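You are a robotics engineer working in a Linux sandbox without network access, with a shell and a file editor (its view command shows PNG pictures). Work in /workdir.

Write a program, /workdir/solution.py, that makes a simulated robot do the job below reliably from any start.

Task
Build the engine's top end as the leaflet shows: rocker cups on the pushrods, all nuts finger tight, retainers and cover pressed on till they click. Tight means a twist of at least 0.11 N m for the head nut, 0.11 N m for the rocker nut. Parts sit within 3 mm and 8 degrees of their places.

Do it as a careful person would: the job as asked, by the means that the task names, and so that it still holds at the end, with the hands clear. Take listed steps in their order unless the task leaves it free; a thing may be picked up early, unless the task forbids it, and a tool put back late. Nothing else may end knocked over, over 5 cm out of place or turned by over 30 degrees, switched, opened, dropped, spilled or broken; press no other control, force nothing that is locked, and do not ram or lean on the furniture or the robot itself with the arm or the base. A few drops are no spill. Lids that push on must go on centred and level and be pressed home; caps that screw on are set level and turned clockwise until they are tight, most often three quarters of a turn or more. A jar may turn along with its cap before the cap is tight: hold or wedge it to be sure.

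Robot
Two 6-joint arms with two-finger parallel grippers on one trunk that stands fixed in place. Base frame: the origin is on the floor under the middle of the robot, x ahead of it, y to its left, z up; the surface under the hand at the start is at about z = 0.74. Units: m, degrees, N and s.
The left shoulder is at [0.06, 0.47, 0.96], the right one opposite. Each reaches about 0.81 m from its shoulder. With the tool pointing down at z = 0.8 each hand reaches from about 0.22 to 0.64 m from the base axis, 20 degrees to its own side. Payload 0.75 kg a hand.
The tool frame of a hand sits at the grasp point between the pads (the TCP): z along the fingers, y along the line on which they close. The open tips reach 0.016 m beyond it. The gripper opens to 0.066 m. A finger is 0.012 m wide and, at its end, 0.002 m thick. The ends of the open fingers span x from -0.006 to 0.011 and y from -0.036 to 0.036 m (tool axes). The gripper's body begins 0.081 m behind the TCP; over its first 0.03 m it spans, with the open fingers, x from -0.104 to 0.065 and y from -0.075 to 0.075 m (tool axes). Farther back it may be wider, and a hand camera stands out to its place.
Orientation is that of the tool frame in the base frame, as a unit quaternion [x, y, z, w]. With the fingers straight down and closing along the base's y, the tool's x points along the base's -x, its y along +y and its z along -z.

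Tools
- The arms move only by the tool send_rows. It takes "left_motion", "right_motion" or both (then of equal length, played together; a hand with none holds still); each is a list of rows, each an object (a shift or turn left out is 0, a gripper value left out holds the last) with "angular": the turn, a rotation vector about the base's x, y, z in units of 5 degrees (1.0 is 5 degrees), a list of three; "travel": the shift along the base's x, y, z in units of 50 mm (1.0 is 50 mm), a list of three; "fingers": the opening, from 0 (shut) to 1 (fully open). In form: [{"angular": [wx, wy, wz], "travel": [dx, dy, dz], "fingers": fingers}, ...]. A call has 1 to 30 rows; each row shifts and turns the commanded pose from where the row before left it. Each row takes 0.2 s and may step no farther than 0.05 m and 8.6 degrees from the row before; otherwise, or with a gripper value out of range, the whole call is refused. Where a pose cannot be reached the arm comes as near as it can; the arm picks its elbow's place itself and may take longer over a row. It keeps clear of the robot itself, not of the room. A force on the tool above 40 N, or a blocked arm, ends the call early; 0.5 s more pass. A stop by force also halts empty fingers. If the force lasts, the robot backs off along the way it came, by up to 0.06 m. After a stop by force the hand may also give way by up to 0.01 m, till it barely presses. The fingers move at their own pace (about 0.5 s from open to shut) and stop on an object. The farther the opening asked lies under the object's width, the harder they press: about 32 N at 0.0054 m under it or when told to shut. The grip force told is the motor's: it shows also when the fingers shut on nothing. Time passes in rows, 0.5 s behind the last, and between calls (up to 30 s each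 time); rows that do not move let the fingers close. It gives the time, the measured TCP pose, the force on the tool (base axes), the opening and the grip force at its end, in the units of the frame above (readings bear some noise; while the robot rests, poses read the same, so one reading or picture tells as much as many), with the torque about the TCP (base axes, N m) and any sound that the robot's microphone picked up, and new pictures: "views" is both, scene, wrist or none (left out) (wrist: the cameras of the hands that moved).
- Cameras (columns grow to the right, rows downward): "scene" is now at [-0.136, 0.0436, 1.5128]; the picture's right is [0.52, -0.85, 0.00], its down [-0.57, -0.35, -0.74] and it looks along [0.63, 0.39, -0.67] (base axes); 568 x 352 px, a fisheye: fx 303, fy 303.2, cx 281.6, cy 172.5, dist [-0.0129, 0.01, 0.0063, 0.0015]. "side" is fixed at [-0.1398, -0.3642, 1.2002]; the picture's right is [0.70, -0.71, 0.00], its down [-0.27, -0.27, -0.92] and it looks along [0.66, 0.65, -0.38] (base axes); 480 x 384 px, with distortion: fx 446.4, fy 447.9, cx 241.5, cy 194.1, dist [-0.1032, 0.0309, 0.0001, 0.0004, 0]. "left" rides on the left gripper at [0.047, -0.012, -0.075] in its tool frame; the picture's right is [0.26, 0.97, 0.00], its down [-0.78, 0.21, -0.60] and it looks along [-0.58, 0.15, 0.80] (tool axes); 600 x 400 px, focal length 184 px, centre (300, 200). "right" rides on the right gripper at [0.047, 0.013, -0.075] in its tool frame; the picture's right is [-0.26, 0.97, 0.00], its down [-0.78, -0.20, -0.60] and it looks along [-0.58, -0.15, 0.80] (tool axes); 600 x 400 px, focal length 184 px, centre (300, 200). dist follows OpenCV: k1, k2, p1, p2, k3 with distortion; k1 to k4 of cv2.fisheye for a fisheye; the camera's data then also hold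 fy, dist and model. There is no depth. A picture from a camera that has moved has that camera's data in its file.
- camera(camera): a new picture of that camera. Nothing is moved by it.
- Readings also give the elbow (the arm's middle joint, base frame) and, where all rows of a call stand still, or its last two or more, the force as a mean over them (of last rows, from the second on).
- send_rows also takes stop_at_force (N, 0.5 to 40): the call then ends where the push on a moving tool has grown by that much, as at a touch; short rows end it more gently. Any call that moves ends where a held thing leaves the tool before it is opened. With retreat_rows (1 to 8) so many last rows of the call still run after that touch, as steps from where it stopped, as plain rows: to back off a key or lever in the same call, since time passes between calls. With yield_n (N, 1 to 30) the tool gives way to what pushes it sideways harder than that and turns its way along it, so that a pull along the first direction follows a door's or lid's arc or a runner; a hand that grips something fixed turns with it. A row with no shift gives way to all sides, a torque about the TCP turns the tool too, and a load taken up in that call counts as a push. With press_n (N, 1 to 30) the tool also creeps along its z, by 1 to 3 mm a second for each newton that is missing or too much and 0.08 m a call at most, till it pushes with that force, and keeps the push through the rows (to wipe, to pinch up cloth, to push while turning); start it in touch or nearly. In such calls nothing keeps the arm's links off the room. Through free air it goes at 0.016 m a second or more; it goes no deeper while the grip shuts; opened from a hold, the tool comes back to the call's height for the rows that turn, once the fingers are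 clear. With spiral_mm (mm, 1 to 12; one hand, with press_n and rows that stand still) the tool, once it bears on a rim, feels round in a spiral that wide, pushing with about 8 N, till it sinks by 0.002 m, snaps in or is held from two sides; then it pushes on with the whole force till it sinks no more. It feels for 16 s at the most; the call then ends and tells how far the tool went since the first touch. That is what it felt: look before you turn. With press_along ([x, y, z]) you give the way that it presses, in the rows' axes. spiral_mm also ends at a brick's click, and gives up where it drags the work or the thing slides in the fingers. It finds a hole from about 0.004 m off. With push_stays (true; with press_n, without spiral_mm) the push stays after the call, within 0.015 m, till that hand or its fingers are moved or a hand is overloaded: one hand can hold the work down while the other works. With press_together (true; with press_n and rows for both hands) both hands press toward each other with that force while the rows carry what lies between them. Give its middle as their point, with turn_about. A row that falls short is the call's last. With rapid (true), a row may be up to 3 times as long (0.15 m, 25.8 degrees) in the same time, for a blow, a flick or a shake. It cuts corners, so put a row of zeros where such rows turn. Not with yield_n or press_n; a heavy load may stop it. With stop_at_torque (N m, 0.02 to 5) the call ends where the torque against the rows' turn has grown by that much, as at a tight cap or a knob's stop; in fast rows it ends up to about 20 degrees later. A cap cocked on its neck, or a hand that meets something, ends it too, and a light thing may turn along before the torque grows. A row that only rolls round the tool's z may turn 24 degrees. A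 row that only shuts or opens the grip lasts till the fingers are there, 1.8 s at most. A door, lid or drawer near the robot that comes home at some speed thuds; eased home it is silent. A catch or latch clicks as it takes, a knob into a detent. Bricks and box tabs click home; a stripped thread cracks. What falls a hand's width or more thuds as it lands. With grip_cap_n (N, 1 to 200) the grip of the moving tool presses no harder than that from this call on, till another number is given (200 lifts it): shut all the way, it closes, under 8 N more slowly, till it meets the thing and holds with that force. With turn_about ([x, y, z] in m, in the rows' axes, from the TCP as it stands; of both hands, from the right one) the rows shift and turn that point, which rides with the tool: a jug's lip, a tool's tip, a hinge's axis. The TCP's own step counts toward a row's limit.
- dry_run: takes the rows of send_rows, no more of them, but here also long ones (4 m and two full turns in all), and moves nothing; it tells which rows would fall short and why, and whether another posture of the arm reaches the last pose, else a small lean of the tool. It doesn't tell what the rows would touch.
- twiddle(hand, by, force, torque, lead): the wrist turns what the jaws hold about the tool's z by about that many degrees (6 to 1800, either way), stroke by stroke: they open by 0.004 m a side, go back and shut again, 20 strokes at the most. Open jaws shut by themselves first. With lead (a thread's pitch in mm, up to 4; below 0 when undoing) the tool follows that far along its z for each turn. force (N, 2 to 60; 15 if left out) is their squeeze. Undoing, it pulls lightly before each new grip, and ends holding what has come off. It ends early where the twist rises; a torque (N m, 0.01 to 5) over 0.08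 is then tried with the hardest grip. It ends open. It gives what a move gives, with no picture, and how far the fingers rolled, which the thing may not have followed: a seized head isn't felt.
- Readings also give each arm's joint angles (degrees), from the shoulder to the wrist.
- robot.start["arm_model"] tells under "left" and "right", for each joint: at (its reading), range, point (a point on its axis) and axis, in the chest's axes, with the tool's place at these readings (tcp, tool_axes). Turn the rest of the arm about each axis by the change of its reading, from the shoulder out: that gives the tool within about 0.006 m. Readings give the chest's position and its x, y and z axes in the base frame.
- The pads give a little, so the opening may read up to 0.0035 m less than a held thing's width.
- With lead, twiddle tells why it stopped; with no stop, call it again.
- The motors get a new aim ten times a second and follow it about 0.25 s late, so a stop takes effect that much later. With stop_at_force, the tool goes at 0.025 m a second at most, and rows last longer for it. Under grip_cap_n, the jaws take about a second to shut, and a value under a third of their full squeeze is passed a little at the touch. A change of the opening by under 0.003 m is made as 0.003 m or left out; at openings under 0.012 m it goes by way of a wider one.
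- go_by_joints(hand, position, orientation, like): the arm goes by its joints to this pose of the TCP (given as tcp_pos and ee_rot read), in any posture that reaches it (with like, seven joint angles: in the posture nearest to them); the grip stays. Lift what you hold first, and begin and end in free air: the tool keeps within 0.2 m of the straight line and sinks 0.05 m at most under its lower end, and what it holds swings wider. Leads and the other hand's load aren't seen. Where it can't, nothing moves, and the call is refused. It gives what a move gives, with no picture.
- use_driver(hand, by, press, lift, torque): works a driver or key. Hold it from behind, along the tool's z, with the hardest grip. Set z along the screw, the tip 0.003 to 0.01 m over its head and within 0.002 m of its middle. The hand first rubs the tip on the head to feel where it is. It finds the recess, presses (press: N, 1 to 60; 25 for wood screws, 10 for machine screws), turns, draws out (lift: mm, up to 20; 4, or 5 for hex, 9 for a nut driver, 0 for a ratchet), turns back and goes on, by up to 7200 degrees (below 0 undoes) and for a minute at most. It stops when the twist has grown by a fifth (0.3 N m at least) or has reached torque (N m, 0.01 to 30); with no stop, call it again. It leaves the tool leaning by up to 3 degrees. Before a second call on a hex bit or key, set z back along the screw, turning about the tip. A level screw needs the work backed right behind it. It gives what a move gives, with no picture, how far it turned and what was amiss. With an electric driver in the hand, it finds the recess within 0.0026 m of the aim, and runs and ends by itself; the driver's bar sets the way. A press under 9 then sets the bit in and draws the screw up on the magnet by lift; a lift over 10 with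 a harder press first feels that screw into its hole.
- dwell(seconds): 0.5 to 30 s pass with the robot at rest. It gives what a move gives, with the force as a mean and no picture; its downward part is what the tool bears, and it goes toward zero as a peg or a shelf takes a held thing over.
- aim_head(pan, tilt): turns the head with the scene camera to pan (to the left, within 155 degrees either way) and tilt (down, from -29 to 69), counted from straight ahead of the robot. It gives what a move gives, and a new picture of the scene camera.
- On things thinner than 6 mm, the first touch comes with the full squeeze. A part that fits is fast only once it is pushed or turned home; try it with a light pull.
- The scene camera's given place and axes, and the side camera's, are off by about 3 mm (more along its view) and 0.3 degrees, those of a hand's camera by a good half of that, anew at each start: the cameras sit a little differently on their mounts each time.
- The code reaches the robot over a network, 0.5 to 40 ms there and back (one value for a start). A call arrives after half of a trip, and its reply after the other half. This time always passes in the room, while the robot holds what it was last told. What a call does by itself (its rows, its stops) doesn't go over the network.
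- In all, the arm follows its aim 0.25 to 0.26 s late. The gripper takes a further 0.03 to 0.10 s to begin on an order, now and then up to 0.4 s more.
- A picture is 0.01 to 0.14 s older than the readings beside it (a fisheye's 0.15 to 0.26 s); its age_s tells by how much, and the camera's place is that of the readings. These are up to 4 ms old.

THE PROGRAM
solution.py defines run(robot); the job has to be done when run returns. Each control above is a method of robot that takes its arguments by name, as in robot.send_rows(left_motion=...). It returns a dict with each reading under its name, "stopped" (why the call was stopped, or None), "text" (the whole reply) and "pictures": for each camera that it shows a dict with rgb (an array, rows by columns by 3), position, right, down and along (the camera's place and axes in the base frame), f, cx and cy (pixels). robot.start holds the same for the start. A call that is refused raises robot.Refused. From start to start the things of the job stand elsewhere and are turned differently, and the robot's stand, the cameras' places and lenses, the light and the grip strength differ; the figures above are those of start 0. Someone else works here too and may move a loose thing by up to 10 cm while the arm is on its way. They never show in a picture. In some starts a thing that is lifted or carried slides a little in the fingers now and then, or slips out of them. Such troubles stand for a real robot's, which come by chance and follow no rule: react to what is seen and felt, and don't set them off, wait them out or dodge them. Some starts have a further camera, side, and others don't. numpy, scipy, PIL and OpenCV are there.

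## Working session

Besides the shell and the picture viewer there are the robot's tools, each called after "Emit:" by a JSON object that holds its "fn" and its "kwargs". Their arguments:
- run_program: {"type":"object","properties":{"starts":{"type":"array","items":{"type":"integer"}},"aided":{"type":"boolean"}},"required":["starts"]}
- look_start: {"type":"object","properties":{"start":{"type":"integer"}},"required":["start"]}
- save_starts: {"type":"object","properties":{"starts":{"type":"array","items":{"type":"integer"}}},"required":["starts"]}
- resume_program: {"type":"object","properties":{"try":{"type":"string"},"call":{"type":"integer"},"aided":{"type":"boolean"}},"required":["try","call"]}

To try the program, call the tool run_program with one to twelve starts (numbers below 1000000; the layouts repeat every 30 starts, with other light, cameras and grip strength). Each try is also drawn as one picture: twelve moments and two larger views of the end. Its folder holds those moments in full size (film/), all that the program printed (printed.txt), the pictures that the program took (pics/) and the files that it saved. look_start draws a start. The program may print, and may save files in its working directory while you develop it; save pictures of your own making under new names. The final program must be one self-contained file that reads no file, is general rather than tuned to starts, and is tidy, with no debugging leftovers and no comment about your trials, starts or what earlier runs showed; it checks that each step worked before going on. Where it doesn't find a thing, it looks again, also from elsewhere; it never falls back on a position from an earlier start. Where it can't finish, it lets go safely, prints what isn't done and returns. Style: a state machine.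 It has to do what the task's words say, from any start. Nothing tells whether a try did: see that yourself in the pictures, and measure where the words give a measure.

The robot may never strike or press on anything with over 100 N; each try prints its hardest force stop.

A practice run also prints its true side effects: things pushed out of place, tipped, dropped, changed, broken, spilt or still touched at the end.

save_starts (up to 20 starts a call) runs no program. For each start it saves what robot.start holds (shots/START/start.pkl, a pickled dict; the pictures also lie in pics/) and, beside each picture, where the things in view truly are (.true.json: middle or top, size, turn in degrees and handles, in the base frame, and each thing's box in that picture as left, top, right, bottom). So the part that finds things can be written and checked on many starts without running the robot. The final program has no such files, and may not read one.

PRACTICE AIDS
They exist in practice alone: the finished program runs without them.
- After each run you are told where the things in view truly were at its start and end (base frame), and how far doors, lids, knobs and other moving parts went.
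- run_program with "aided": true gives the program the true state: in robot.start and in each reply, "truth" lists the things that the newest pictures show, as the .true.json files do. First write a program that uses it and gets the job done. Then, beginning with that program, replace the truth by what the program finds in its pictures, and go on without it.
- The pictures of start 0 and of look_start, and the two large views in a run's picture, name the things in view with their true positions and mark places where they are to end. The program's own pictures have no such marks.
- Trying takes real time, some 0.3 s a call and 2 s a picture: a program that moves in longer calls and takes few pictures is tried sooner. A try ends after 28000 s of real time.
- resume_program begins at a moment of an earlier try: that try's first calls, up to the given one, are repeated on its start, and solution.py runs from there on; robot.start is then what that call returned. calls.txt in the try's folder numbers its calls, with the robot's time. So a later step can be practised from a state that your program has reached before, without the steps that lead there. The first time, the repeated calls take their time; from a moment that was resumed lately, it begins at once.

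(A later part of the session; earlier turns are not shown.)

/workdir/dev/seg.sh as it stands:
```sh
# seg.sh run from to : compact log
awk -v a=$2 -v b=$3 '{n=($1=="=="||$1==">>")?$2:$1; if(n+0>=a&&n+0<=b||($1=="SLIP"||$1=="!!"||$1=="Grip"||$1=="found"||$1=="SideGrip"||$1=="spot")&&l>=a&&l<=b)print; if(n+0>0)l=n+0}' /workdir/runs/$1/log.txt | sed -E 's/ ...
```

```bash
cd /workdir; grep -n "stopped\|>>" runs/058_start111/log.txt | grep -iv "twist\|torque\|click" | cut -c1-200 | head; echo; sh dev/seg.sh 058_start120 62 72 | cut -c1-170; echo; sh dev/seg.sh 058_start115 371 420 | cut -c1-150
```

```text
482:    >> 330 heard: snap
507:    >> 351 heard: snap
713:    >> 489 stopped in row 4 (left hand): the force on the tool passed its limit at 40 N (the readings are from after the stop); the commanded pose is now the measured one
811:    >> 562 heard: snap

 62 line F[0 0 -2] gap 48.8 OFF [0.1 0.4 0.9] [-0.6 -0.2 -0.8]
== 62 check gasket left 17 tries 0
== 62 next gasket left 16 tries 0
== 62 approach head left 16 tries 0
!! approach: there is no way to grip the head as it seems to lie
 Grip yaw 0 tilt 0 rake 0 [18. 25. 93. -1. 62. -73.] [532.4 535.5 739.5] [-0.1 -0.1 104. ]
== 62 search head left 16 tries 0
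 63 travel F[1 0 -2] gap 65.8 head:0.62 
 found 0.87 [532.5 535.4 740.1] [-0.4 -0.1 -76.1] lean 0 5s
 64 travel F[-3 1 1] gap 65.8 head:0.64 
 found 0.83 [533.3 536. 739.4] [0.4 -0.1 -76. ] lean 0 7s
== 64 approach head left 16 tries 1
 65 travel F[4 -1 -1] gap 65.8 head:0.69 
 Grip yaw 90 tilt 28 rake 0 [-6. 16. 111. -10. 25. 15.] [533. 535.7 739.7] [-0.1 -0.2 -75.9]
== 65 grasp head left 16 tries 1
 66 line F[1 1 1] gap 65.8 head:0.63 
 67 line F[2 0 1] gap 65.8 head:0.52 
 68 fingers F[-3 0 2] gap 55.8 
== 68 lift head left 16 tries 1
 69 line F[0 0 -12] gap 55.8 head:0.52 held [22.9 -0.1 51.2] 28 
== 69 carry head left 16 tries 1
 70 travel F[4 1 -10] gap 55.8 head:0.55 held [22.9 -0. 51.2] 28 
 71 travel F[-3 2 -10] gap 55.8 head:0.55 held [22.9 -0. 51.2] 28 OFF [-0. -0.2 61.5] [-0.1 -0.1 0.4]
== 71 insert head left 16 tries 1
 72 line F[0 -1 -8] gap 55.8 head:0.53 held [23. -0. 51.1] 28 OFF [0.3 0.8 42.6] [0. -0.1 0.2]

 371 line F[-1 0 -2] gap 28.6 head:0.68 retaine:0.90 OFF [-0.3 0.2 0.5] [-0.4 -0.1 30.3]
== 371 check retainer left 8 tries 0
== 371 next retainer left 7 tries 0
== 371 approach pushrod left 7 tries 0
 372 travel F[-5 4 -1] gap 19.7 pushrod:0.71 
 Grip yaw -36 tilt 28 rake 0 [42. 55. 35. -5. 66. 7.] [571.9 30.7 751.7] [0.2 -0.1 -87.3]
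== 372 grasp pushrod left 7 tries 0
 373 line F[0 0 1] gap 19.7 pushrod:0.76 
 374 line F[0 0 0] gap 19.7 pushrod:0.88 
 375 fingers F[1 -1 3] gap 4.4 
== 375 lift pushrod left 7 tries 0
 376 line F[0 1 -2] gap 4.8 pushrod:0.69 held [47.8 0. 89.4] 28 
== 376 carry pushrod left 7 tries 0
 377 travel F[0 -1 1] gap 4.8 head:0.74 pushrod:0.86 held [47.8 0.1 89.7] 28 OFF [1.3 0.6 93. ] [0.3 0. 39.9]
== 377 insert pushrod left 7 tries 0
 378 line F[1 -1 2] gap 4.8 head:0.72 pushrod:0.82 held [47.8 0.1 90.1] 28 OFF [-0. -0.4 81.7] [-0. 0.2 39.9]
 379 line F[1 -1 0] gap 4.8 head:0.73 pushrod:0.76 held [47.8 0.1 90.1] 28 OFF [-0.2 0. 75.4] [0. -0. 39.8]
 380 line F[-3 1 0] gap 4.8 head:0.72 pushrod:0.78 held [47.8 0.1 90.2] 28 OFF [0.7 2.3 74.2] [-0. -0.1 39.9]
 381 line F[0 0 -2] gap 4.8 head:0.76 pushrod:0.83 held [47.7 0.1 90.1] 28 OFF [0.5 3.4 99.4] [0.6 -0.2 40. ]
 382 line F[0 0 1] gap 4.8 head:0.72 pushrod:0.81 held [47.6 0.1 90.2] 28 OFF [-0.1 0. 81.7] [-0.2 0. 39.8]
 383 line F[2 -1 1] gap 4.8 head:0.72 pushrod:0.79 held [47.7 0.1 90.3] 28 OFF [-0.8 0.6 76.4] [-0.2 -0.1 40.3]
 384 line F[3 0 -2] gap 4.8 head:0.72 pushrod:0.79 held [47.7 0.1 90.3] 28 OFF [-0.5 -1.3 75.4] [-0.5 0.1 40.3]
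 385 line F[1 -1 -2] gap 4.8 head:0.73 pushrod:0.86 held [47.7 0.1 90.4] 28 OFF [1. 3.1 82.6] [0.2 -0.5 40.3]
 386 line F[1 0 2] gap 4.8 head:0.71 pushrod:0.80 held [47.7 0.1 90.5] 28 OFF [0.1 -1.8 75.6] [-0.6 -0.1 40.3]
 387 line F[-2 0 -1] gap 4.8 head:0.74 pushrod:0.82 held [47.7 0.1 90.5] 28 OFF [-0.8 2.1 78.9] [-0.2 -0.3 40.4]
 388 line F[0 0 -3] gap 4.8 head:0.76 pushrod:0.87 held [47.7 0.1 90.5] 28 OFF [0.1 0.4 96.4] [-0.3 -0.4 40.5]
 389 line F[1 0 1] gap 4.8 head:0.73 pushrod:0.78 held [47.7 0.1 90.5] 28 OFF [0.4 -0.5 81.6] [-0.1 0.1 39.8]
 390 line F[0 0 1] gap 4.8 head:0.71 pushrod:0.72 held [47.7 0.1 90.6] 28 OFF [1.5 -0. 76.6] [0. -0.1 39.5]
 391 line F[3 -2 -1] gap 4.8 head:0.72 pushrod:0.80 held [47.7 0.1 90.6] 28 OFF [-1. -1.3 76.8] [-0. -0.1 39.5]
 392 line F[-3 2 -1] gap 4.8 head:0.73 pushrod:0.76 held [47.7 0.1 90.7] 28 OFF [-0.6 0.5 77.8] [0. -0.5 40.4]
 393 line F[-3 1 0] gap 4.8 head:0.74 pushrod:0.77 held [47.7 0.1 90.7] 28 OFF [0.8 1.9 75.8] [-0.2 -0.5 40.2]
 394 line F[0 1 -2] gap 4.8 head:0.75 pushrod:0.86 held [47.7 0.1 90.7] 28 OFF [-0.1 2.2 96.2] [0.1 -0.5 40.7]
 395 line F[0 0 1] gap 4.8 head:0.72 pushrod:0.80 held [47.8 0.1 90.7] 28 OFF [0.1 0. 81.3] [-0.3 -0.4 40.5]
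 396 line F[1 -1 0] gap 4.8 head:0.73 pushrod:0.75 held [47.8 0.1 90.7] 28 OFF [0.3 1.3 76.9] [-0.3 -0.5 40.3]
 397 line F[2 -1 0] gap 4.8 head:0.73 pushrod:0.77 held [47.8 0.1 90.7] 28 OFF [0. 1.2 76.5] [-0.3 -0.5 40.3]
 398 line F[3 0 0] gap 4.8 head:0.73 pushrod:0.77 held [47.8 0.1 90.7] 28 OFF [-0.1 0.5 78.2] [-0.2 -0.5 40.3]
 399 line F[-2 2 0] gap 4.8 head:0.72 pushrod:0.75 held [47.8 0.1 90.7] 28 OFF [0.5 0.3 76.3] [0.1 0.2 39.5]
 400 line F[-3 0 -1] gap 4.8 head:0.72 pushrod:0.78 held [47.8 0.1 90.7] 28 OFF [1.2 1.9 75.2] [-0. 0.3 39.5]
 401 line F[0 0 -1] gap 4.8 head:0.75 pushrod:0.87 held [47.7 0.1 90.7] 28 OFF [0.7 1.2 96.1] [0.3 0.3 39.8]
 402 line F[0 -1 1] gap 4.8 head:0.73 pushrod:0.81 held [47.8 0.1 90.8] 28 OFF [0.2 0.4 81.8] [0.1 0.4 39.6]
 403 line F[1 -1 2] gap 4.8 head:0.72 pushrod:0.76 held [47.8 0.1 90.9] 28 OFF [0. 0.2 77.6] [0.1 0.3 39.5]
 404 line F[-3 1 0] gap 4.8 head:0.72 pushrod:0.78 held [47.8 0.1 90.9] 28 OFF [0.5 2.1 76.2] [0. 0.4 39.6]
 405 line F[0 0 -3] gap 4.8 head:0.75 pushrod:0.87 held [47.8 0.1 90.9] 28 OFF [-0.5 0.3 96.4] [-0.1 -0. 40.3]
 406 line F[1 1 1] gap 4.8 head:0.75 pushrod:0.83 held [47.7 0.1 90.9] 28 OFF [0. 0.9 83.2] [0.1 -0.4 39.8]
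 407 line F[-2 1 0] gap 4.8 head:0.74 pushrod:0.77 held [47.8 0.1 91. ] 28 OFF [-0.2 -0. 77.7] [-0.5 -0.2 40.5]
 408 line F[2 -2 0] gap 4.8 head:0.72 pushrod:0.78 held [47.8 0.1 91. ] 28 OFF [-0.7 -1.1 74.8] [-0.5 -0.3 40.4]
 409 line F[1 0 1] gap 4.8 head:0.71 pushrod:0.82 held [47.8 0.1 91. ] 28 OFF [-0.1 -0.1 70.4] [-0. 0.1 39.6]
 410 line F[-4 0 0] gap 4.8 head:0.71 pushrod:0.84 held [47.8 0.1 91. ] 28 OFF [0. 1. 68.7] [-0.2 0.1 39.8]
 411 line F[3 -1 0] gap 4.8 head:0.73 pushrod:0.77 held [47.8 0.1 91.1] 28 OFF [-0.5 -0.9 64.9] [-0.4 -0.2 40.1]
 412 line F[1 -1 2] gap 4.8 head:0.69 pushrod:0.77 held [47.8 0.1 91.1] 28 OFF [0.5 0.1 57.3] [-0.3 0. 39.9]
 413 line F[1 0 1] gap 4.8 head:0.68 pushrod:0.74 held [47.8 0.2 91.1] 28 OFF [0.7 -0.6 45.2] [-0.3 -0.1 40. ]
 414 line F[0 0 1] gap 4.8 head:0.62 pushrod:0.82 held [47.8 0.2 91.2] 28 OFF [1. -0.7 32.9] [-0.3 -0. 39.9]
 415 line F[0 -1 1] gap 4.8 head:0.58 pushrod:0.71 held [47.8 0.2 91.4] 28 OFF [1.1 -0.6 20.4] [-0.2 -0.1 39.8]
 416 line F[2 -1 1] gap 4.8 head:0.57 held [47.8 0.2 91.4] 28 OFF [1.1 -0.2 9.4] [-0. -0.2 39.6]
 417 line F[0 1 4] gap 4.8 head:0.51 held [47.8 0.2 91.4] 28 OFF [1.1 0.2 -0.9] [-0. -0.2 39.7]
== 417 release pushrod left 7 tries 0
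 418 fingers F[1 0 2] gap 14.6 
 419 line F[0 0 -2] gap 14.6 head:0.66 pushrod:0.62 OFF [0.8 0.2 -1. ] [-0.4 0. 39.7]
== 419 check pushrod left 7 tries 0
== 419 next pushrod left 6 tries 0
== 419 approach pushrod left 6 tries 0
 420 travel F[-5 5 -1] gap 19.7 pushrod:0.81 
 Grip yaw -48 tilt 40 rake 0 [44. 56. 36. 2. 52. -6.] [574.2 -24.4 752. ] [0.1 -0.2 -87.3]
== 420 grasp pushrod left 6 tries 0
```

```bash
cd /workdir; sh dev/seg.sh 058_start112 54 76 | cut -c1-170; grep -h "DROP" runs/05[1-8]*/log.txt | cut -c1-130
```

```text
 54 travel F[1 0 1] gap 65.8 head:0.67 
 Grip yaw 90 tilt 28 rake 0 [-7. 14. 113. 13. 26. -20.] [522.5 505.9 739.2] [-0.1 -0.1 -93.5]
== 54 grasp head left 16 tries 0
 55 line F[1 0 1] gap 65.8 head:0.61 
 56 line F[1 0 2] gap 65.8 head:0.51 
 57 fingers F[0 2 6] gap 55.9 
== 57 lift head left 16 tries 0
 58 line F[0 1 -13] gap 55.9 head:0.50 held [21.5 -0. 51.2] 28 
== 58 carry head left 16 tries 0
 59 travel F[4 -1 -9] gap 55.9 head:0.51 held [21.4 -0. 51.2] 28 
 60 travel F[-4 2 -10] gap 55.9 head:0.50 held [21.5 -0. 51.2] 28 OFF [0.6 -0.9 59.3] [-0.3 -0. 0. ]
== 60 insert head left 16 tries 0
 61 line F[2 -1 -7] gap 55.9 head:0.16 held [21.5 -0. 51.2] 28 OFF [0.5 0.4 42.6] [-0. -0.1 -0.1]
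 62 line F[5 -2 -10] gap 55.9 head:0.17 held [21.5 -0. 51.2] 28 OFF [0.2 0.2 42.1] [-0.2 -0.1 -0.2]
 63 line F[2 1 -7] gap 55.9 head:0.18 held [21.5 -0. 51.2] 28 OFF [0.1 0. 34.8] [0. -0.1 -0.2]
 64 line F[3 0 -7] gap 55.9 head:0.15 held [21.5 -0. 51.2] 28 OFF [-0.2 -0.2 24. ] [0. 0.1 -0.1]
 65 line F[1 0 -7] gap 55.9 head:0.15 held [21.5 -0. 51.2] 28 OFF [0.4 -0.4 13. ] [-0.2 0. -0.2]
 66 line F[-1 1 -4] gap 55.9 head:0.16 held [21.5 -0. 51.2] 28 OFF [0.4 0.5 7.5] [0.1 0.1 -0.3]
 67 line F[-7 4 -5] gap 55.9 head:0.15 held [21.5 -0. 51.2] 28 OFF [0.5 1.7 7.6] [0.1 -0.1 -0. ]
 68 line F[0 0 -13] gap 55.9 head:0.15 held [21.5 -0. 51.2] 28 OFF [0. 0.2 12.2] [-0.1 0.1 0.3]
 69 line F[-1 0 0] gap 55.9 head:0.16 held [21.5 -0. 51.2] 28 OFF [0.4 0.9 7.7] [0.3 -0.1 -0.2]
 SLIP [2.9 0.2 5.9] [-0.2 0.6 -0.5] [3.4 0.2 5.7]
 70 line F[-8 2 -6] gap 55.9 head:0.50 held [25. 0.2 56.8] 29 OFF [-0.1 1.7 1. ] [-0.3 0. 0.2]
 71 line F[-4 1 9] gap 55.9 head:0.43 held [25. 0.2 56.8] 29 OFF [0.3 2.8 0.7] [0.7 -0.1 0.2]
== 71 release head left 16 tries 0
 73 fingers F[0 -1 0] gap 64.9 
 74 line F[-1 0 -3] gap 64.9 head:0.64 OFF [0.4 2.3 -0. ] [-0.4 0.1 -0.2]
== 74 check head left 16 tries 0
== 74 next head left 15 tries 0
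== 74 approach head nut left 15 tries 0
 75 travel F[0 -2 2] gap 24.8 headnut:0.54 
 Grip yaw 0 tilt 0 rake 0 [54. 35. 87. 2. 59. -9.] [335.8 81.9 750.1] [-0.1 -0.1 -62.8]
== 75 grasp head nut left 15 tries 0
 76 line F[1 -1 2] gap 24.8 headnut:0.55 
!! DROP head nut at 84 t 213.2 [400.3 150.5 924.5] [  -0.3    0.2 -103.9] home [395.3 141.7 751.2] [  -0.    -0.1 -105.6] [([0.326
!! DROP head at 69 t 206.5 [479.  519.1 846.3] [  1.7  -0.9 -81.6] home [529.7 561.5 738.7] [ -0.3   0.1 -75.4] [([0.516, 0.555, 0
!! DROP retainer at 359 t 845.0 [423.4  86.8 900.6] [  0.5   1.2 -86.4] home [420.5  89.3 750.6] [  0.2  -0.1 -86.1] [([0.432, 0.3
!! DROP gasket at 52 t 125.2 [371.1 547.9 879.1] [  3.   -1.8 -67.5] home [372.6 551.  754.2] [ -0.    0.1 -67.4] [([0.379, 0.558,
!! DROP rocker at 467 t 1069.2 [435.2  59.4 881.5] [ -0.4  -0.8 -83.1] home [430.2  64.  752.5] [ -0.2  -0.1 -83.9] [([0.441, 0.06
!! DROP head nut at 129 t 334.8 [382.9 126.5 882.5] [   0.4   -0.1 -117.5] home [372.8 116.  750.7] [  -0.1   -0.2 -119.9] [([0.41
!! DROP head nut at 142 t 366.7 [360.7 137.2 963.8] [  75.  -106.  -115.3] home [372.8 116.  750.7] [  -0.1   -0.2 -119.9] [([0.41
!! DROP head at 66 t 167.7 [522.6 591.4 893. ] [  2.5  -1.6 -93.6] home [510.  587.1 739.2] [  0.   -0.1 -93.8] [([0.51, 0.587, 0.
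!! DROP cover at 612 t 1433.4 [360.8 651.2 944.6] [  -0.9   -0.2 -125. ] home [356.3 659.3 738.8] [   0.1    0.2 -125.6] []
```

```bash
cd /workdir; sh dev/seg.sh 058_start111 480 494 | cut -c1-170; cat src/f_world.py
```

```text
 481 travel F[0 -2 1] gap 26.1 rockern:0.75 
 Grip yaw 60 tilt 12 rake 0 [54. 59. 41. -7. 72. 23.] [445.8 -19.7 752.1] [-0.1 -0.3 -92.1]
== 481 grasp rocker nut left 2 tries 0
 482 line F[-1 1 2] gap 26.1 rockern:0.73 
 483 line F[-4 5 0] gap 26.1 rockern:0.69 
 484 line F[-1 2 -2] gap 26.1 rockern:0.72 
 485 fingers F[3 -4 0] gap 13.0 
== 485 lift rocker nut left 2 tries 0
 486 line F[0 -1 -2] gap 13.0 rockern:0.75 held [3.1 0. 21.5] 12 
== 486 carry rocker nut left 2 tries 0
 487 travel F[3 -1 -1] gap 13.0 head:0.62 rockern:0.71 held [3. 0. 21.6] 12 OFF [2. 1.7 30.6] [0.3 -0.3 9.9]
== 487 start_nut rocker nut left 2 tries 0
 488 line F[1 -1 2] gap 13.0 head:0.58 rockern:0.73 held [3. 0. 21.7] 13 OFF [-0.2 -0. 14.5] [0.1 -0.1 10. ]
 >> 489 stopped in row 4 (left hand): the force on the tool passed its limit at 40 N (the readings are from after the stop)
 491 line F[2 0 0] gap 13.1 head:0.58 rockern:0.78 held [3. 0.1 21.9] 13 OFF [-0.1 -0.5 7.3] [-0.3 0.1 10.1]
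 492 line F[-2 1 14] gap 13.1 head:0.56 rockern:0.78 held [2.9 0.1 22. ] 13 OFF [0.2 0.5 6.6] [0.1 -0. 10.1]
== 492 release rocker nut left 2 tries 0
 493 fingers F[1 0 2] gap 23.0 
 494 line F[0 -1 -2] gap 23.0 head:0.63 rockern:0.75 OFF [0.1 0.5 6.2] [0. 0. 9.8]
== 494 check rocker nut left 2 tries 0
== 494 approach rocker nut left 2 tries 1
# ------------------------------------------------------------------ where things are, and where the hand truly is

OFFSETS, SAGS, DRIFT, FLANGE, MOUNT = (slice(6 * i, 6 * i + 6) for i in range(5))
DRIFT_SIZE = np.radians([0.08, 0.08, 0.1, 0.2, 0.2, 0.25])
HAND = "hand"
SEEN, FAINT = 0.42, 0.27    # shares of an outline that a picture bears out


class Thing:
    def __init__(self, kind, pose, parent, slot):
        self.kind = kind
        self.pose = pose          # in its parent's frame
        self.parent = parent      # a thing, HAND, or None for the room
        self.slot = slot          # of its pose's error in the filter
        self.watched = False      # fitted by itself, not as a piece of its parent
        self.shape = kind.shape
        self.support = None       # in the newest picture; None if it was hardly in view
        self.least = SEEN         # the support at which it counts as seen


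def is_seen(thing):
    return (thing.support or 0.0) > thing.least


def has_risen(thing, before, after):
    """A pushrod that swings in the fingers looks as if it had slid up between them, which it does not do."""
    return thing.kind is PUSHROD and (inverse(before) @ after)[2, 3] > 2.0


class World:
    """A Kalman filter over the errors of the arm's readings, the camera's mount and the poses of all things."""

    def __init__(self, chain, start):
        self.chain = chain
        tool = frame(np.array(start["left_tcp_pos"]) * 1000, Rotation.from_quat(start["left_ee_rot"]).as_matrix())
        self.mount = inverse(tool) @ Picture(start["pictures"]["left"]).pose
        self.flange = np.eye(4)
        self.errors = np.zeros(18)
        self.spread = np.diag(np.r_[np.radians([1.2, 0.6, 0.8, 3.5, 2.5, 2.5]), np.radians([0.01, 0.3, 0.3, 0.6, 0.6, 0.01]), DRIFT_SIZE,
                                    0.5, 0.5, 0.5, np.radians([0.3, 0.3, 0.3]), 1, 1, 3, np.radians([0.12, 0.12, 0.12])] ** 2)
        self.things = []
        self.q = chain.rest
        self.shunned = []    # poses of the tool that have led to trouble

    def angle_errors(self, q):
        return self.errors[OFFSETS] + self.errors[SAGS] * self.chain.loads(q) + self.errors[DRIFT]

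    def true_angles(self, q):
        return q + self.angle_errors(q)

    def tool(self, q=None):
        return self.chain.pose(self.true_angles(self.q if q is None else q)) @ self.flange

    def solve(self, pose, q=None):
        """The joint readings at which the tool truly has this pose, or None if there are none."""
        wanted = pose @ inverse(self.flange)
        if norm(wanted[:3, 3] - WRIST * wanted[:3, 2] - self.chain.shoulder) > REACH + 7:
            return None
        q = self.chain.seed(wanted) if q is None else self.true_angles(q)
        for _ in range(20):
            reached, motions = self.chain.forward(q)
            step = np.linalg.solve(motions, difference(wanted, reached))
            q = q + step * min(1.0, 0.4 / (abs(step).max() + 1e-12))
            if abs(step).max() < 1e-4:
                q = q - self.angle_errors(q - self.angle_errors(q))
                inside = (q > self.chain.limits[:, 0] + 0.1).all() and (q < self.chain.limits[:, 1] - 0.1).all()
                return q if inside and q[2] > 18 * DEG else None
        return None

    def brought(self, q, point, place):
        """The joint readings at which a point of the tool is at a place, with the wrist's joints as they are in q."""
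        q = q.copy()
        for _ in range(6):
            pose, motions = self.chain.forward(self.true_angles(q))
            reached = carry(pose @ self.flange, point)
            if norm(place - reached) < 0.02:
                break
            slope = motions[:3, :3] + np.cross(motions[3:, :3].T, reached - pose[:3, 3]).T
            q[:3] += np.clip(np.linalg.solve(slope.T @ slope + 25 * np.eye(3), slope.T @ (place - reached)), -0.2, 0.2)
            q[2] = max(q[2], 17 * DEG)
        return q if norm(place - reached) < 3 else None

    def shuns(self, pose):
        return any(norm(change[:2]) < 15 and norm(change[3:]) < 14 * DEG for change in (difference(pose, other) for other in self.shunned))

    def wrist_bend(self, pose):
        """The wrist is hard to steer where it is nearly straight."""
        q = self.solve(pose)
        return 0.0 if q is None else q[4]

    def arm_is_at(self, q):
        """The part of the arm's error that no model explains fades as the arm moves on, and new error grows."""
        keep = np.ones(len(self.spread))
        keep[DRIFT] = math.exp(-norm((q - self.q) * (1, 1, 1, 0.6, 0.6, 0.4)) / (30 * DEG) - 0.004)
        self.errors[DRIFT] *= keep[DRIFT]
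        self.spread *= np.outer(keep, keep)
        self.spread[DRIFT, DRIFT] += np.diag((1 - keep[DRIFT] ** 2) * DRIFT_SIZE ** 2)
        self.q = q

    def add(self, kind, pose, parent=None):
        size = len(self.spread)
        self.spread = np.pad(self.spread, (0, 6))
        self.things.append(Thing(kind, pose, parent, slice(size, size + 6)))
        return self.things[-1]

    def loosen(self, thing, motions):
        self.spread[thing.slot, thing.slot] += motions @ motions.T

    def put(self, thing, parent, pose, motions):
        """Forgets where a thing was."""
        thing.parent, thing.pose = parent, pose
        self.spread[thing.slot, :] = self.spread[:, thing.slot] = 0
        self.loosen(thing, motions)

    def pose(self, thing):
        if thing is None:
            return np.eye(4)
        return self.tool() if thing == HAND else self.pose(thing.parent) @ thing.pose

    def slopes(self, thing):
        """How each unknown of the filter moves a thing (base frame, about its origin)."""
        if thing is None:
            return np.zeros((6, len(self.spread)))
        if thing != HAND:
            slopes = self.slopes(thing.parent)
            slopes[:, thing.slot] += adjoint(self.pose(thing))
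            return slopes
        pose, motions = self.chain.forward(self.true_angles(self.q))
        slopes = self.slopes(None)
        slopes[:, OFFSETS] = slopes[:, DRIFT] = adjoint(frame(pose[:3, 3])) @ motions
        slopes[:, SAGS] = slopes[:, OFFSETS] * self.chain.loads(self.q)
        slopes[:, FLANGE] = adjoint(pose @ self.flange)
        return slopes

    def hand_over(self, thing, parent):
        """From now on the thing goes with another parent."""
        pose = self.pose(thing)
        change = np.eye(len(self.spread))
        change[thing.slot] = adjoint(inverse(pose)) @ (self.slopes(thing) - self.slopes(parent))
        self.spread = change @ self.spread @ change.T
        thing.parent, thing.pose = parent, inverse(self.pose(parent)) @ pose

    def take_as_turned(self, thing, turn):
        """Counts a thing as turned in a way that leaves it looking the same."""
        change = np.eye(len(self.spread))
        change[thing.slot, thing.slot] = adjoint(inverse(turn))
        thing.pose, self.spread = thing.pose @ turn, change @ self.spread @ change.T

    def lay(self, thing, pose):
        """A loose thing has been found at pose; a long one may be propped up at one end."""
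        give = 3 if thing.kind is PUSHROD and carry(pose, thing.kind.middle)[2] > TABLE + 5 else 1
        self.put(thing, None, pose, slack((1.5, 1.5, give), (give, give, 4), frame(thing.kind.middle, pose[:3, :3].T)))

    def correct(self, change):
        self.errors += change[:18]
        self.flange, self.mount = moved(self.flange, change[FLANGE]), moved(self.mount, change[MOUNT])
        for thing in self.things:
            thing.pose = moved(thing.pose, change[thing.slot])

    def tell(self, slopes, misses, sigmas):
        """Takes in what is known without a picture: slopes times the unknowns should come to misses."""
        gain = self.spread @ slopes.T @ np.linalg.inv(slopes @ self.spread @ slopes.T + np.diag(np.square(sigmas)))
        self.correct(gain @ misses)
        self.spread -= gain @ slopes @ self.spread

    def family(self, thing):
        """The shape of a thing with all that is fitted along with it."""
        shape = Shape().add(thing.shape)
        for child in self.things:
            if child.parent is thing and not child.watched:
                shape.add(self.family(child), child.pose)
        return shape

    def camera(self):
        return self.tool() @ self.mount

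    def observe(self, picture, thing, shape, screens=(), least=0.45, blur=(0.12, 0.06), count=4):
        """Fits a thing in a picture of the hand's camera, and learns from it if the picture bears it out."""
        pose, camera = self.pose(thing), self.camera()
        slopes = self.slopes(thing) - self.slopes(HAND)
        slopes[:, MOUNT] -= adjoint(camera)
        slopes = adjoint(inverse(pose)) @ slopes
        floor = slack(*blur, inverse(pose) @ self.tool()) if thing is None else slack(*blur)
        motions = np.linalg.cholesky(slopes @ self.spread @ slopes.T + floor @ floor.T)
        fit = picture.fit(shape, inverse(camera) @ pose, motions, screens, count)
        if fit.support > least:
            gain = self.spread @ slopes.T @ np.linalg.inv(motions).T
            self.correct(gain @ fit.offset)
            self.spread -= gain @ (np.eye(6) - fit.spread) @ gain.T
            self.spread = (self.spread + self.spread.T) / 2
        return fit

    def mask_fingers(self, picture, gap):
        for points in both_sides(FINGER, gap) + both_sides(KNUCKLE, gap):
            picture.cover(carry(inverse(self.mount), points), 1)

    def screens(self, thing, shapes):
        back = inverse(self.camera())
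        return [(shape, back @ self.pose(other)) for other, shape in shapes.items() if other is not thing]

    def shapes(self):
        return {thing: self.family(thing) for thing in self.things if thing.watched}

    def length_in_view(self, picture, thing, shapes, tool):
        """How much of a thing's outline the hand's camera would see from this pose of the tool, in pixels."""
        def in_camera(other):
            carried = other.parent == HAND
            return inverse(self.mount) @ other.pose if carried else inverse(tool @ self.mount) @ self.pose(other)

        screens = [(shape, in_camera(other)) for other, shape in shapes.items() if other is not thing]
        return np.minimum(picture.outline(shapes[thing], in_camera(thing), screens)[2], 4).sum()

    def allow_slip(self, picture, thing, shapes):
        """A part may slide down between the pads or, more rarely, swing round in them; the picture tells whether it has."""
        guess, screens = inverse(self.mount) @ thing.pose, self.screens(thing, shapes)
        pivot = inverse(thing.pose) @ flat(3, 0, 10)
        slide = slack((0.2, 0.2, 2.5), 0.3, frame(axes=self.pose(thing)[:3, :3].T))
        swing = slack((3, 0.3, 3), (1, 7, 1), pivot)
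        stay, angles = picture.fit(thing.shape, guess, slack(0.3, 0.5), screens, 0), np.radians([0, -20, 20, -40, 40])
        if stay.support > 0.35:
            picture, angles = picture.without(screens, (thing.shape, guess)), [0.0]
            stay = picture.fit(thing.shape, guess, slack(0.3, 0.5), screens, 0)
        trials = [(guess @ pivot @ frame(axes=spin((0, angle, 0))) @ inverse(pivot), swing, 0.22) for angle in angles]
        bar, ways = stay.evidence, None
        for start, motions, margin in [(guess, slide, 0.13)] + trials:
            fit = picture.fit(thing.shape, start, motions, screens, 6)
            gain = fit.evidence - margin * max(stay.length, 60)
            if fit.support > 0.36 + margin and gain > bar and not (motions is slide and has_risen(thing, guess, fit.pose)):
                thing.pose, ways, bar = self.mount @ fit.pose, motions, gain
        if ways is not None:
            self.loosen(thing, ways / 4)
        self.loosen(thing, slide / 10)

    def reconsider(self, picture, thing, pose, motions, margin):
        """Takes a thing to be at another pose, if the picture bears that out better by margin."""
        fit = picture.fit(thing.shape, inverse(self.camera()) @ pose, motions, self.screens(thing, self.shapes()))
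        if fit.length < 25 or fit.support < max(0.45, (thing.support or 0) + margin):
            return False
        self.put(thing, thing.parent, inverse(self.pose(thing.parent)) @ self.camera() @ fit.pose, motions / 2)
        thing.support = fit.support
        return True

    def sight_rod(self, picture, thing, may_slide):
        """A pushrod swings or slides easily between the pads, and only its ends show which, and by how much."""
        guess, screens = inverse(self.mount) @ thing.pose, self.screens(thing, self.shapes())
        picture = picture.without(screens, (thing.shape, guess))
        ways = [slack((0.3, 0.2, 0), (0.4, 3, 0), inverse(thing.pose) @ flat(3, 0, 7)), slack((0.2, 0.2, 2.5), (0.2, 0.2, 0))]
        swung, slid = (picture.fit(ROD_ENDS, guess, way, screens, 10) for way in ways)
        self.loosen(thing, ways[bool(may_slide and slid.evidence > swung.evidence and not has_risen(thing, guess, slid.pose))])
        self.observe(picture, thing, ROD_ENDS, screens, count=10)

    def touched_down(self, thing, early):
        """The tip of a held rod has met something that much sooner than expected, so it lies farther off than it looked."""
        tip, axis = thing.pose[:3, 3], thing.pose[:3, 2]
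        pivot, sight = tip + axis * (axis @ ((3, 0, 7) - tip)), unit(tip - self.mount[:3, 3])
        tip = tip - sight * early / (self.tool()[2, :3] @ sight)
        thing.pose = frame(tip, swing(axis, unit(pivot - tip)) @ thing.pose[:3, :3])

    def study(self, picture, gap):
        """Fits all watched things in a picture of the hand's camera, the best seen first."""
        self.mask_fingers(picture, gap)
        shapes = self.shapes()
        lengths = {thing: self.length_in_view(picture, thing, shapes, self.tool()) for thing in shapes}
        for thing in sorted(shapes, key=lambda t: -lengths[t]):
            thing.support = None
            if lengths[thing] > (150 if thing.kind.tints else 25):
                if thing.parent == HAND:
                    self.allow_slip(picture, thing, shapes)
                thing.support = self.observe(picture, thing, shapes[thing], self.screens(thing, shapes), thing.least + 0.03).support

    def pinch(self, thing, spot):
        """The shutting pads draw a spot of a part to their middle and square the part up."""
        self.hand_over(thing, HAND)
        kind = thing.kind
        self.loosen(thing, slack((0.4, 5, 0.4), (5, 1.0, 5 if kind.period or lean(self.pose(thing)) > 1 else 0.1), frame(spot, thing.pose[:3, :3].T)))
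        for _ in range(2):
            closing, ways = thing.pose[1, :3], [UP]
            if abs(closing[2]) > 0.7:
                ways = list(np.eye(3)[:2])
            elif kind.closings:
                ways.append(np.cross(UP, min((spin(c * DEG * UP)[:, 0] for c in kind.closings), key=lambda v: v @ closing)))
            slopes = np.zeros((1 + len(ways), len(self.spread)))
            slopes[:, thing.slot] = [np.r_[closing, np.cross(spot, closing)]] + [np.r_[0, 0, 0, np.cross(way, closing)] for way in ways]
            misses = [-carry(thing.pose, spot)[1]] + [-closing @ way for way in ways]
            self.tell(slopes, np.array(misses), [0.25] + [0.7 * DEG] * len(ways))
        if kind is ROCKER:    # its round hub turns between the pads
            self.loosen(thing, slack(0, (0, 0, 5)))
```

```bash
cd /workdir; cat src/i_survey.py; sed -n 1,125p src/g_find.py; grep -n "rise" src/c_parts.py; sed -n 236,250p src/k_work.py
```

```text
# ------------------------------------------------------------------ looking for things

RIGHT_REST = (300.0, -480.0, 1030.0)
LOOKOUT = frame((290, 500, 1080), pointing(0))
HEAD_AIMS = ((28, 48), (40, 52), (15, 44))


def stances_round(place, distances, heights, tilts):
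    """Poses of the tool all round a place, with the camera looking toward it."""
    return [frame(place + height * UP - distance * spin(yaw * UP)[:, 0], pointing(yaw, tilt * DEG))
            for yaw in np.radians(range(-150, 151, 30)) for distance in distances for height in heights for tilt in tilts]


class Scout:
    """Finds the big things with the head's camera, and all else with the hand's."""

    def __init__(self, robot, hand):
        self.robot, self.hand, self.world = robot, hand, hand.world
        self.table = WORK_AREA     # the places on the table that the arm reaches
        self.ground = WORK_AREA    # those amid the kit

    def clear_view(self):
        """Parks the right arm, which has no part in the work, and lifts the left one out of the head's view."""
        arm, reply = self.hand.arm, self.robot.start
        for _ in range(4):
            shift = np.array(RIGHT_REST) - np.array(reply["right_tcp_pos"]) * 1000
            count = int(norm(shift) / 30)
            if count:
                reply = arm.take(self.robot.send_rows(right_motion=[{"travel": (shift / (count + 1) / 50).tolist()}] * (count + 1), views="none"))
        arm.relax()
        self.hand.note(False)
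        self.hand.follow(self.hand.timed([arm.q, self.world.solve(LOOKOUT)])[0], OPEN)

    def find_big(self, things):
        """Looks for big things on the table, from three aims of the head if need be. Returns those not found."""
        world, missing = self.world, list(things)
        for pan, tilt in HEAD_AIMS:
            picture = Picture(self.robot.aim_head(pan=pan, tilt=tilt)["pictures"]["scene"])
            back = inverse(picture.pose)
            tints = picture.tints(carry(back, WORK_AREA[abs(WORK_AREA[:, :2] - (450, 350)).max(1) < 220]))
            places = table_places(picture, picture.pose, tints)
            places = places[norm((places - world.chain.shoulder)[:, :2], axis=1) < REACH + WRIST]
            self.table = places if self.table is WORK_AREA else np.unique(np.r_[self.table, places], axis=0)
            for thing in list(missing):
                for other in world.things:
                    if other.kind.tints and other.parent is None and other not in missing:
                        picture.cover(carry(back @ other.pose, other.kind.skin), 1)
                pose, support = find_from_afar(picture, picture.pose, tints, thing.kind, world.family(thing), (), places)
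                if support > 0.3:
                    world.put(thing, None, pose, slack((6, 6, 1), (0.1, 0.1, 1.5)))
                    missing.remove(thing)
            if not missing:
                break
        return missing

    def find_kit(self):
        world, kit = self.world, {}
        for kind in (BLOCK, TRAY, GASKET, COVER, LEAFLET, CYLINDER_HEAD):
            kit[kind] = [world.add(kind, np.eye(4))]
            kit[kind][0].watched = kind is not LEAFLET
        big = list(world.things)
        for kind, places in TRAY_PLACES.items():
            kit[kind] = [world.add(kind, flat(x, y), kit[TRAY][0]) for x, y in places]
        for thing in self.find_big(big):
            if thing.kind is not LEAFLET:
                raise Trouble(f"the {thing.kind.name} is nowhere to be seen")
            world.things.remove(thing)
        hull = cv2.convexHull(np.concatenate([carry(thing.pose, thing.kind.skin)[:, :2] for thing in big if thing.watched]).astype(np.float32))
        self.ground = np.array([place for place in WORK_AREA[::2] if cv2.pointPolygonTest(hull, place[:2], True) > 22])
        return kit

    def gauge_arm(self, kit):
        """Learns where the fingers are in the hand's picture, and how the arm's readings err."""
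        world, hand = self.world, self.hand
        block, tray = world.pose(kit[BLOCK][0])[:3, 3], carry(world.pose(kit[TRAY][0]), (0, 60, 0))
        world.observe(Picture(self.robot.camera(camera="left")["pictures"]["left"]), HAND, finger_shape(hand.arm.gap), least=0.3)
        hand.travel(frame((block[0] - 30, block[1], TABLE + 300), pointing(0)), look=False)
        picture = Picture(self.robot.camera(camera="left")["pictures"]["left"])
        world.mask_fingers(picture, hand.arm.gap)
        everything = Shape()
        for thing, shape in world.shapes().items():
            everything.add(shape, world.pose(thing))
        world.observe(picture, None, everything, least=0.25, blur=(4, 0.5), count=10)
        world.study(picture, hand.arm.gap)
        for (x, y, _), height, yaw, tilt in ((block, 230, -70, 5), (tray, 170, -40, 20), (block, 200, 50, 15), (block, 170, 0, 0)):
            goal = hand.drawn_in(frame((x, y, TABLE + height), pointing(yaw * DEG, tilt * DEG)))
            if world.solve(goal) is not None:
                hand.travel(goal)

    def turned_round(self, thing):
        """From afar a big thing looks much the same either way round; the hand's picture decides."""
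        pose = self.world.pose(thing) @ flat(yaw=math.pi)
        return self.world.reconsider(self.hand.picture, thing, pose, slack((5, 5, 1), (0.5, 0.5, 2)), 0.05)

    def aimed_at(self, place, distance, yaws):
        """Poses of the tool from which the camera has a place in its free view, beside the fingers."""
        toward = math.atan2(*(place - self.world.chain.shoulder)[1::-1])
        target = self.world.mount[:3, 3] + distance * unit((-0.2, 0.07, 1))
        turns = [pointing(toward + yaw * DEG, tilt * DEG) for tilt in (0, 15, 30, 45) for yaw in yaws]
        return [frame(place - axes @ target, axes) for axes in turns]

    def look_close(self, thing, pose, home=None, scene=None):
        """Tells whether a thing is about at pose, and learns how it lies there."""
        kind, place = thing.kind, carry(pose, thing.kind.middle)
        self.world.lay(thing, pose)
        self.hand.view(thing, [tool for far in (135, 175) for tool in self.aimed_at(place, far + kind.size, range(-120, 121, 40))], OPEN)
        pose, score = Scene(self.world, self.hand.picture, thing, place, self.table).find(25 + kind.size / 3, home, other=scene)
        if score < (0.33 if kind.size < 50 else 0.44):
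            return False
        self.world.lay(thing, pose)
        thing.least = FAINT
        return True

    def find_again(self, thing, around, home, refuted):
        """Looks for a stray thing from more and more places; refuted gathers the spots that turn out to be something else."""
        world, hand = self.world, self.hand
        around = np.r_[around[:2], TABLE + 10]
        lookouts = [(around, yaw) for yaw in (0, 75, -75)] + [(around + 130 * spin(bearing * DEG * UP)[:, 0], 0) for bearing in range(0, 360, 60)]
        for place, yaw in lookouts:
            stances = hand.usable([tool for far in (250, 320) for tool in self.aimed_at(place, far + thing.kind.size / 3, [yaw])], OPEN)
            if stances:
                hand.travel(stances[0], OPEN)
            scene = Scene(world, hand.picture, thing, around, self.table)
            pose, score = scene.find(270, home, refuted)
            if score > 0.27:
                if self.look_close(thing, pose, home, scene):
                    return
                refuted.append(carry(pose, thing.kind.middle))
        if thing.kind.tints:
            hand.travel(LOOKOUT, look=False)
            if not self.find_big([thing]):
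                return
        refuted.clear()
        raise Trouble(f"the {thing.kind.name} is nowhere to be seen")
# ------------------------------------------------------------------ finding the big things from afar

WORK_AREA = np.mgrid[120:860:8.0, -350:950:8.0, TABLE:TABLE + 1].reshape(3, -1).T


def table_places(picture, camera, tints):
    """The places of the work area that lie within the outline of the table's top."""
    green = sample(tints["table"], picture.project(carry(inverse(camera), WORK_AREA))[:, None])[:, 0] > 0.6
    grid = green.reshape(len(np.unique(WORK_AREA[:, 0])), -1).astype(np.uint8)
    grid = cv2.morphologyEx(grid, cv2.MORPH_OPEN, np.ones((4, 4), np.uint8))
    if not grid.any():
        return WORK_AREA
    patches = cv2.connectedComponents(grid)[1]
    sizes = np.bincount(patches[patches > 0])
    grid = (sizes[patches] > sizes.max() / 12).astype(np.uint8)
    cv2.fillConvexPoly(grid, cv2.convexHull(cv2.findNonZero(grid)), 1)
    return WORK_AREA[cv2.erode(grid, np.ones((5, 5), np.uint8)).ravel() > 0]


def colour_peaks(picture, camera, tints, kind, places, count):
    """The places, out of a list, round which the picture shows the colours of a kind of thing."""
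    back, score = inverse(camera), np.zeros(len(places))
    for name, points, weight in kind.tints:
        where = picture.project(carry(back, places[:, None] + points + kind.rest * UP))
        score += weight * sample(tints[name] * picture.free, where).mean(1)
    peaks = []
    while len(peaks) < count and score.max() > 0.2:
        peaks.append((places[score.argmax()] + kind.rest * UP, score.max()))
        score[norm(places - places[score.argmax()], axis=1) < 45] = 0
    return peaks


def find_from_afar(picture, camera, tints, kind, shape, screens, places):
    """The pose of a big thing that stands somewhere on the table, and how well the picture bears it out."""
    back, best = inverse(camera), (None, 0.0)
    centred = Shape().add(shape, flat(*-kind.at[:2] * (kind is TRAY)))
    peaks = colour_peaks(picture, camera, tints, kind, places, 14)
    for rank, (place, score) in enumerate(peaks):
        if best[1] > 0.4 and (rank > 2 or score < 0.7 * peaks[0][1]):
            break
        size = np.ptp(shape.edges[:, :2], axis=0).max()
        yaws = np.arange(-120 * DEG, -60 * DEG, 0.03) if kind is LEAFLET else np.arange(0, kind.period, 14 / size)
        guesses = [flat(*place, yaw) for yaw in yaws]
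        for _, pose in picture.sweep(centred, camera, guesses, 150 if kind is LEAFLET else 0.1 * size + 12, 3 + size / 150)[:6]:
            fit = picture.fit(centred, back @ pose, slack((3, 3, 1), (0, 0, 3)), screens, 1)
            if fit.support > best[1]:
                pose = camera @ fit.pose @ flat(*-kind.at[:2] * (kind is TRAY))
                best = flat(*pose[:2, 3], TABLE + kind.rest, heading(pose)), fit.support
    return best


class Scene:
    """The hand's picture, cleared of all that the other things account for, in which a stray thing is looked for."""

    def __init__(self, world, picture, thing, around, table):
        self.kind, self.around, self.room = thing.kind, around, Room(world, [thing])
        self.camera, self.back = world.camera(), inverse(world.camera())
        picture, self.screens = copy.copy(picture), []
        picture.free = picture.free.copy()
        for other in world.things:
            skin = carry(self.back @ world.pose(other), other.kind.skin)
            if other.kind is TRAY:
                self.screens.append((other.shape, self.back @ world.pose(other)))
            elif other is not thing and other.kind is not STAND and skin[:, 2].max() > 10:
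                picture.cover(skin[skin[:, 2] > 10], 2 + (other.kind is LEAFLET) * 4)
        self.picture = picture.without(self.screens, (Shape(), np.eye(4)))
        self.places = np.mgrid[-280:281:2.5, -280:281:2.5, 0:1].reshape(3, -1).T + around
        self.places[:, 2] = self.room.floor(self.places)
        seen = carry(self.back, self.places)
        on_table = cKDTree(table[:, :2]).query(self.places[:, :2], distance_upper_bound=7)[0] < 7
        self.in_view = (seen[:, 2] > 40) & (norm(seen, axis=1) < 450) & on_table
        self.stain = self.picture.stain(self.kind, seen[self.in_view & (self.places[:, 2] == TABLE)][::7])

    def spots(self, around, span, refuted):
        """The places within span round a place at which the thing's colour shows most."""
        places, side = self.places + min(self.kind.width, self.kind.height) / 2 * UP, math.isqrt(len(self.places))
        stain = sample(self.stain, self.picture.project(carry(self.back, places)).reshape(side, side, 2)) * self.in_view.reshape(side, side)
        blur = (2 + self.kind.size / 6) / 2.5
        score = (cv2.GaussianBlur(stain, (0, 0), blur) - cv2.GaussianBlur(stain, (0, 0), 3 * blur)).ravel()
        away = norm((places - around)[:, :2], axis=1)
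        score *= (away < span) / (1 + (away / 200) ** 2)
        for place in refuted:
            score[norm((places - place)[:, :2], axis=1) < 12] = 0
        spots, least = [], max(0.015, 0.25 * score.max())
        while len(spots) < 5 and score.max() > least:
            spots.append(places[score.argmax()])
            score[norm(places - spots[-1], axis=1) < 10 + self.kind.size / 2] = 0
        return spots

    def guesses(self, spot):
        """The poses in which the thing may rest near a spot, as far as they run with the picture's edges."""
        kind, found = self.kind, []
        for rest in kind.rests:
            period = (kind.period or 0.1) if lean(rest) < 0.1 else math.pi * (2 - kind.even)
            for level in set(self.room.floor(spot + disc(kind.size / 2, 0)).round()):
                if abs(level - spot[2]) < 40:
                    poses = [flat(*spot[:2], level, yaw) @ rest for yaw in np.arange(0, period, min(7 / kind.size, 0.35))]
                    found += self.picture.sweep(kind.shape, self.camera, poses, 6 + kind.size / 4, 1.2 + kind.size / 80)[:2]
        return [pose for _, pose in sorted(found, key=lambda f: -f[0])[:12]]

    def weigh(self, guess, at_home=False):
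        """The thing's pose near a guess, and how well the picture bears it out; at home it may stand in a hole."""
        kind, picture = self.kind, self.picture
        motions = slack((1.5, 1.5, 0.7), (2, 2, 4), frame(kind.middle, guess[:3, :3].T))
        fit = picture.fit(kind.shape, self.back @ guess, motions, self.screens, 2)
        whole = np.minimum(picture.outline(kind.shape, fit.pose, anywhere=True)[2], 4).sum()
        contrast = picture.stands_out(self.stain, carry(fit.pose, kind.skin))
        score = fit.support * min(1.0, fit.length / (0.6 * whole + 1)) * (0.5 + 0.7 * contrast)
        return self.camera @ fit.pose, score * (1.25 if at_home else self.room.bears(kind, self.camera @ fit.pose))

    def find(self, span, home=None, refuted=(), other=None):
        """The likeliest pose of the thing within span, and its score; another scene that shows the place has a say in it."""
        scenes = [self] + [other] * bool(other)
        guesses = [guess for scene in scenes for spot in scene.spots(self.around, span, refuted) for guess in scene.guesses(spot)]
        if home is not None and norm((home[:3, 3] - self.around)[:2]) < span:
            guesses.append(home)

        def judge(guess, at_home):
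            poses, scores = zip(*[scene.weigh(guess, at_home) for scene in scenes])
            return poses[np.argmax(np.multiply(scores, (1.3, 1)[:len(scores)]))], np.mean(scores) * (min(scores) > 0), at_home

        best = max([(None, 0.0, False)] + [judge(guess, guess is home) for guess in guesses], key=lambda found: found[1])
        if best[1] and self.kind.tints:    # a big thing looks much the same either way round
            best = max(best, judge(best[0] @ flat(yaw=math.pi), best[2]), key=lambda found: found[1])
        return best[:2]
128:                 rise=30.0, ups=(UP,), even=False, topple=18):
146:        self.rise = rise                         # that frees it from what it stands in
175:PUSHROD = Kind("pushrod", rod_shape((3, 107)), 110, width=6, low=85, pinch=(3.0, 7.0), spare=14.0, rise=50.0, ups=(SIDE,), even=True, topple=45)
                return "approach"
        else:
            around = (around + job.home[:3, 3]) / 2
        world.lay(thing, job.home)
        self.scout.find_again(thing, around, job.home, job.refuted)
        return "approach"

    def grasp(self):
        job, hand, world, thing, kind, grip = self.job, self.hand, self.world, self.job.thing, self.job.kind, self.grip
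        hand.home_in(lambda: grip.tool(world.pose(thing), grip.depth + 5), 2.2, 3.0, 3, 8.0)
        if thing.support is not None and thing.support < 0.25:
            self.withdraw(40)
            return "search"
        hand.home_in(lambda: grip.tool(world.pose(thing)), 1.6, 1.3, 3, 4.0, free=False)
        threaded = self.is_threaded()
```

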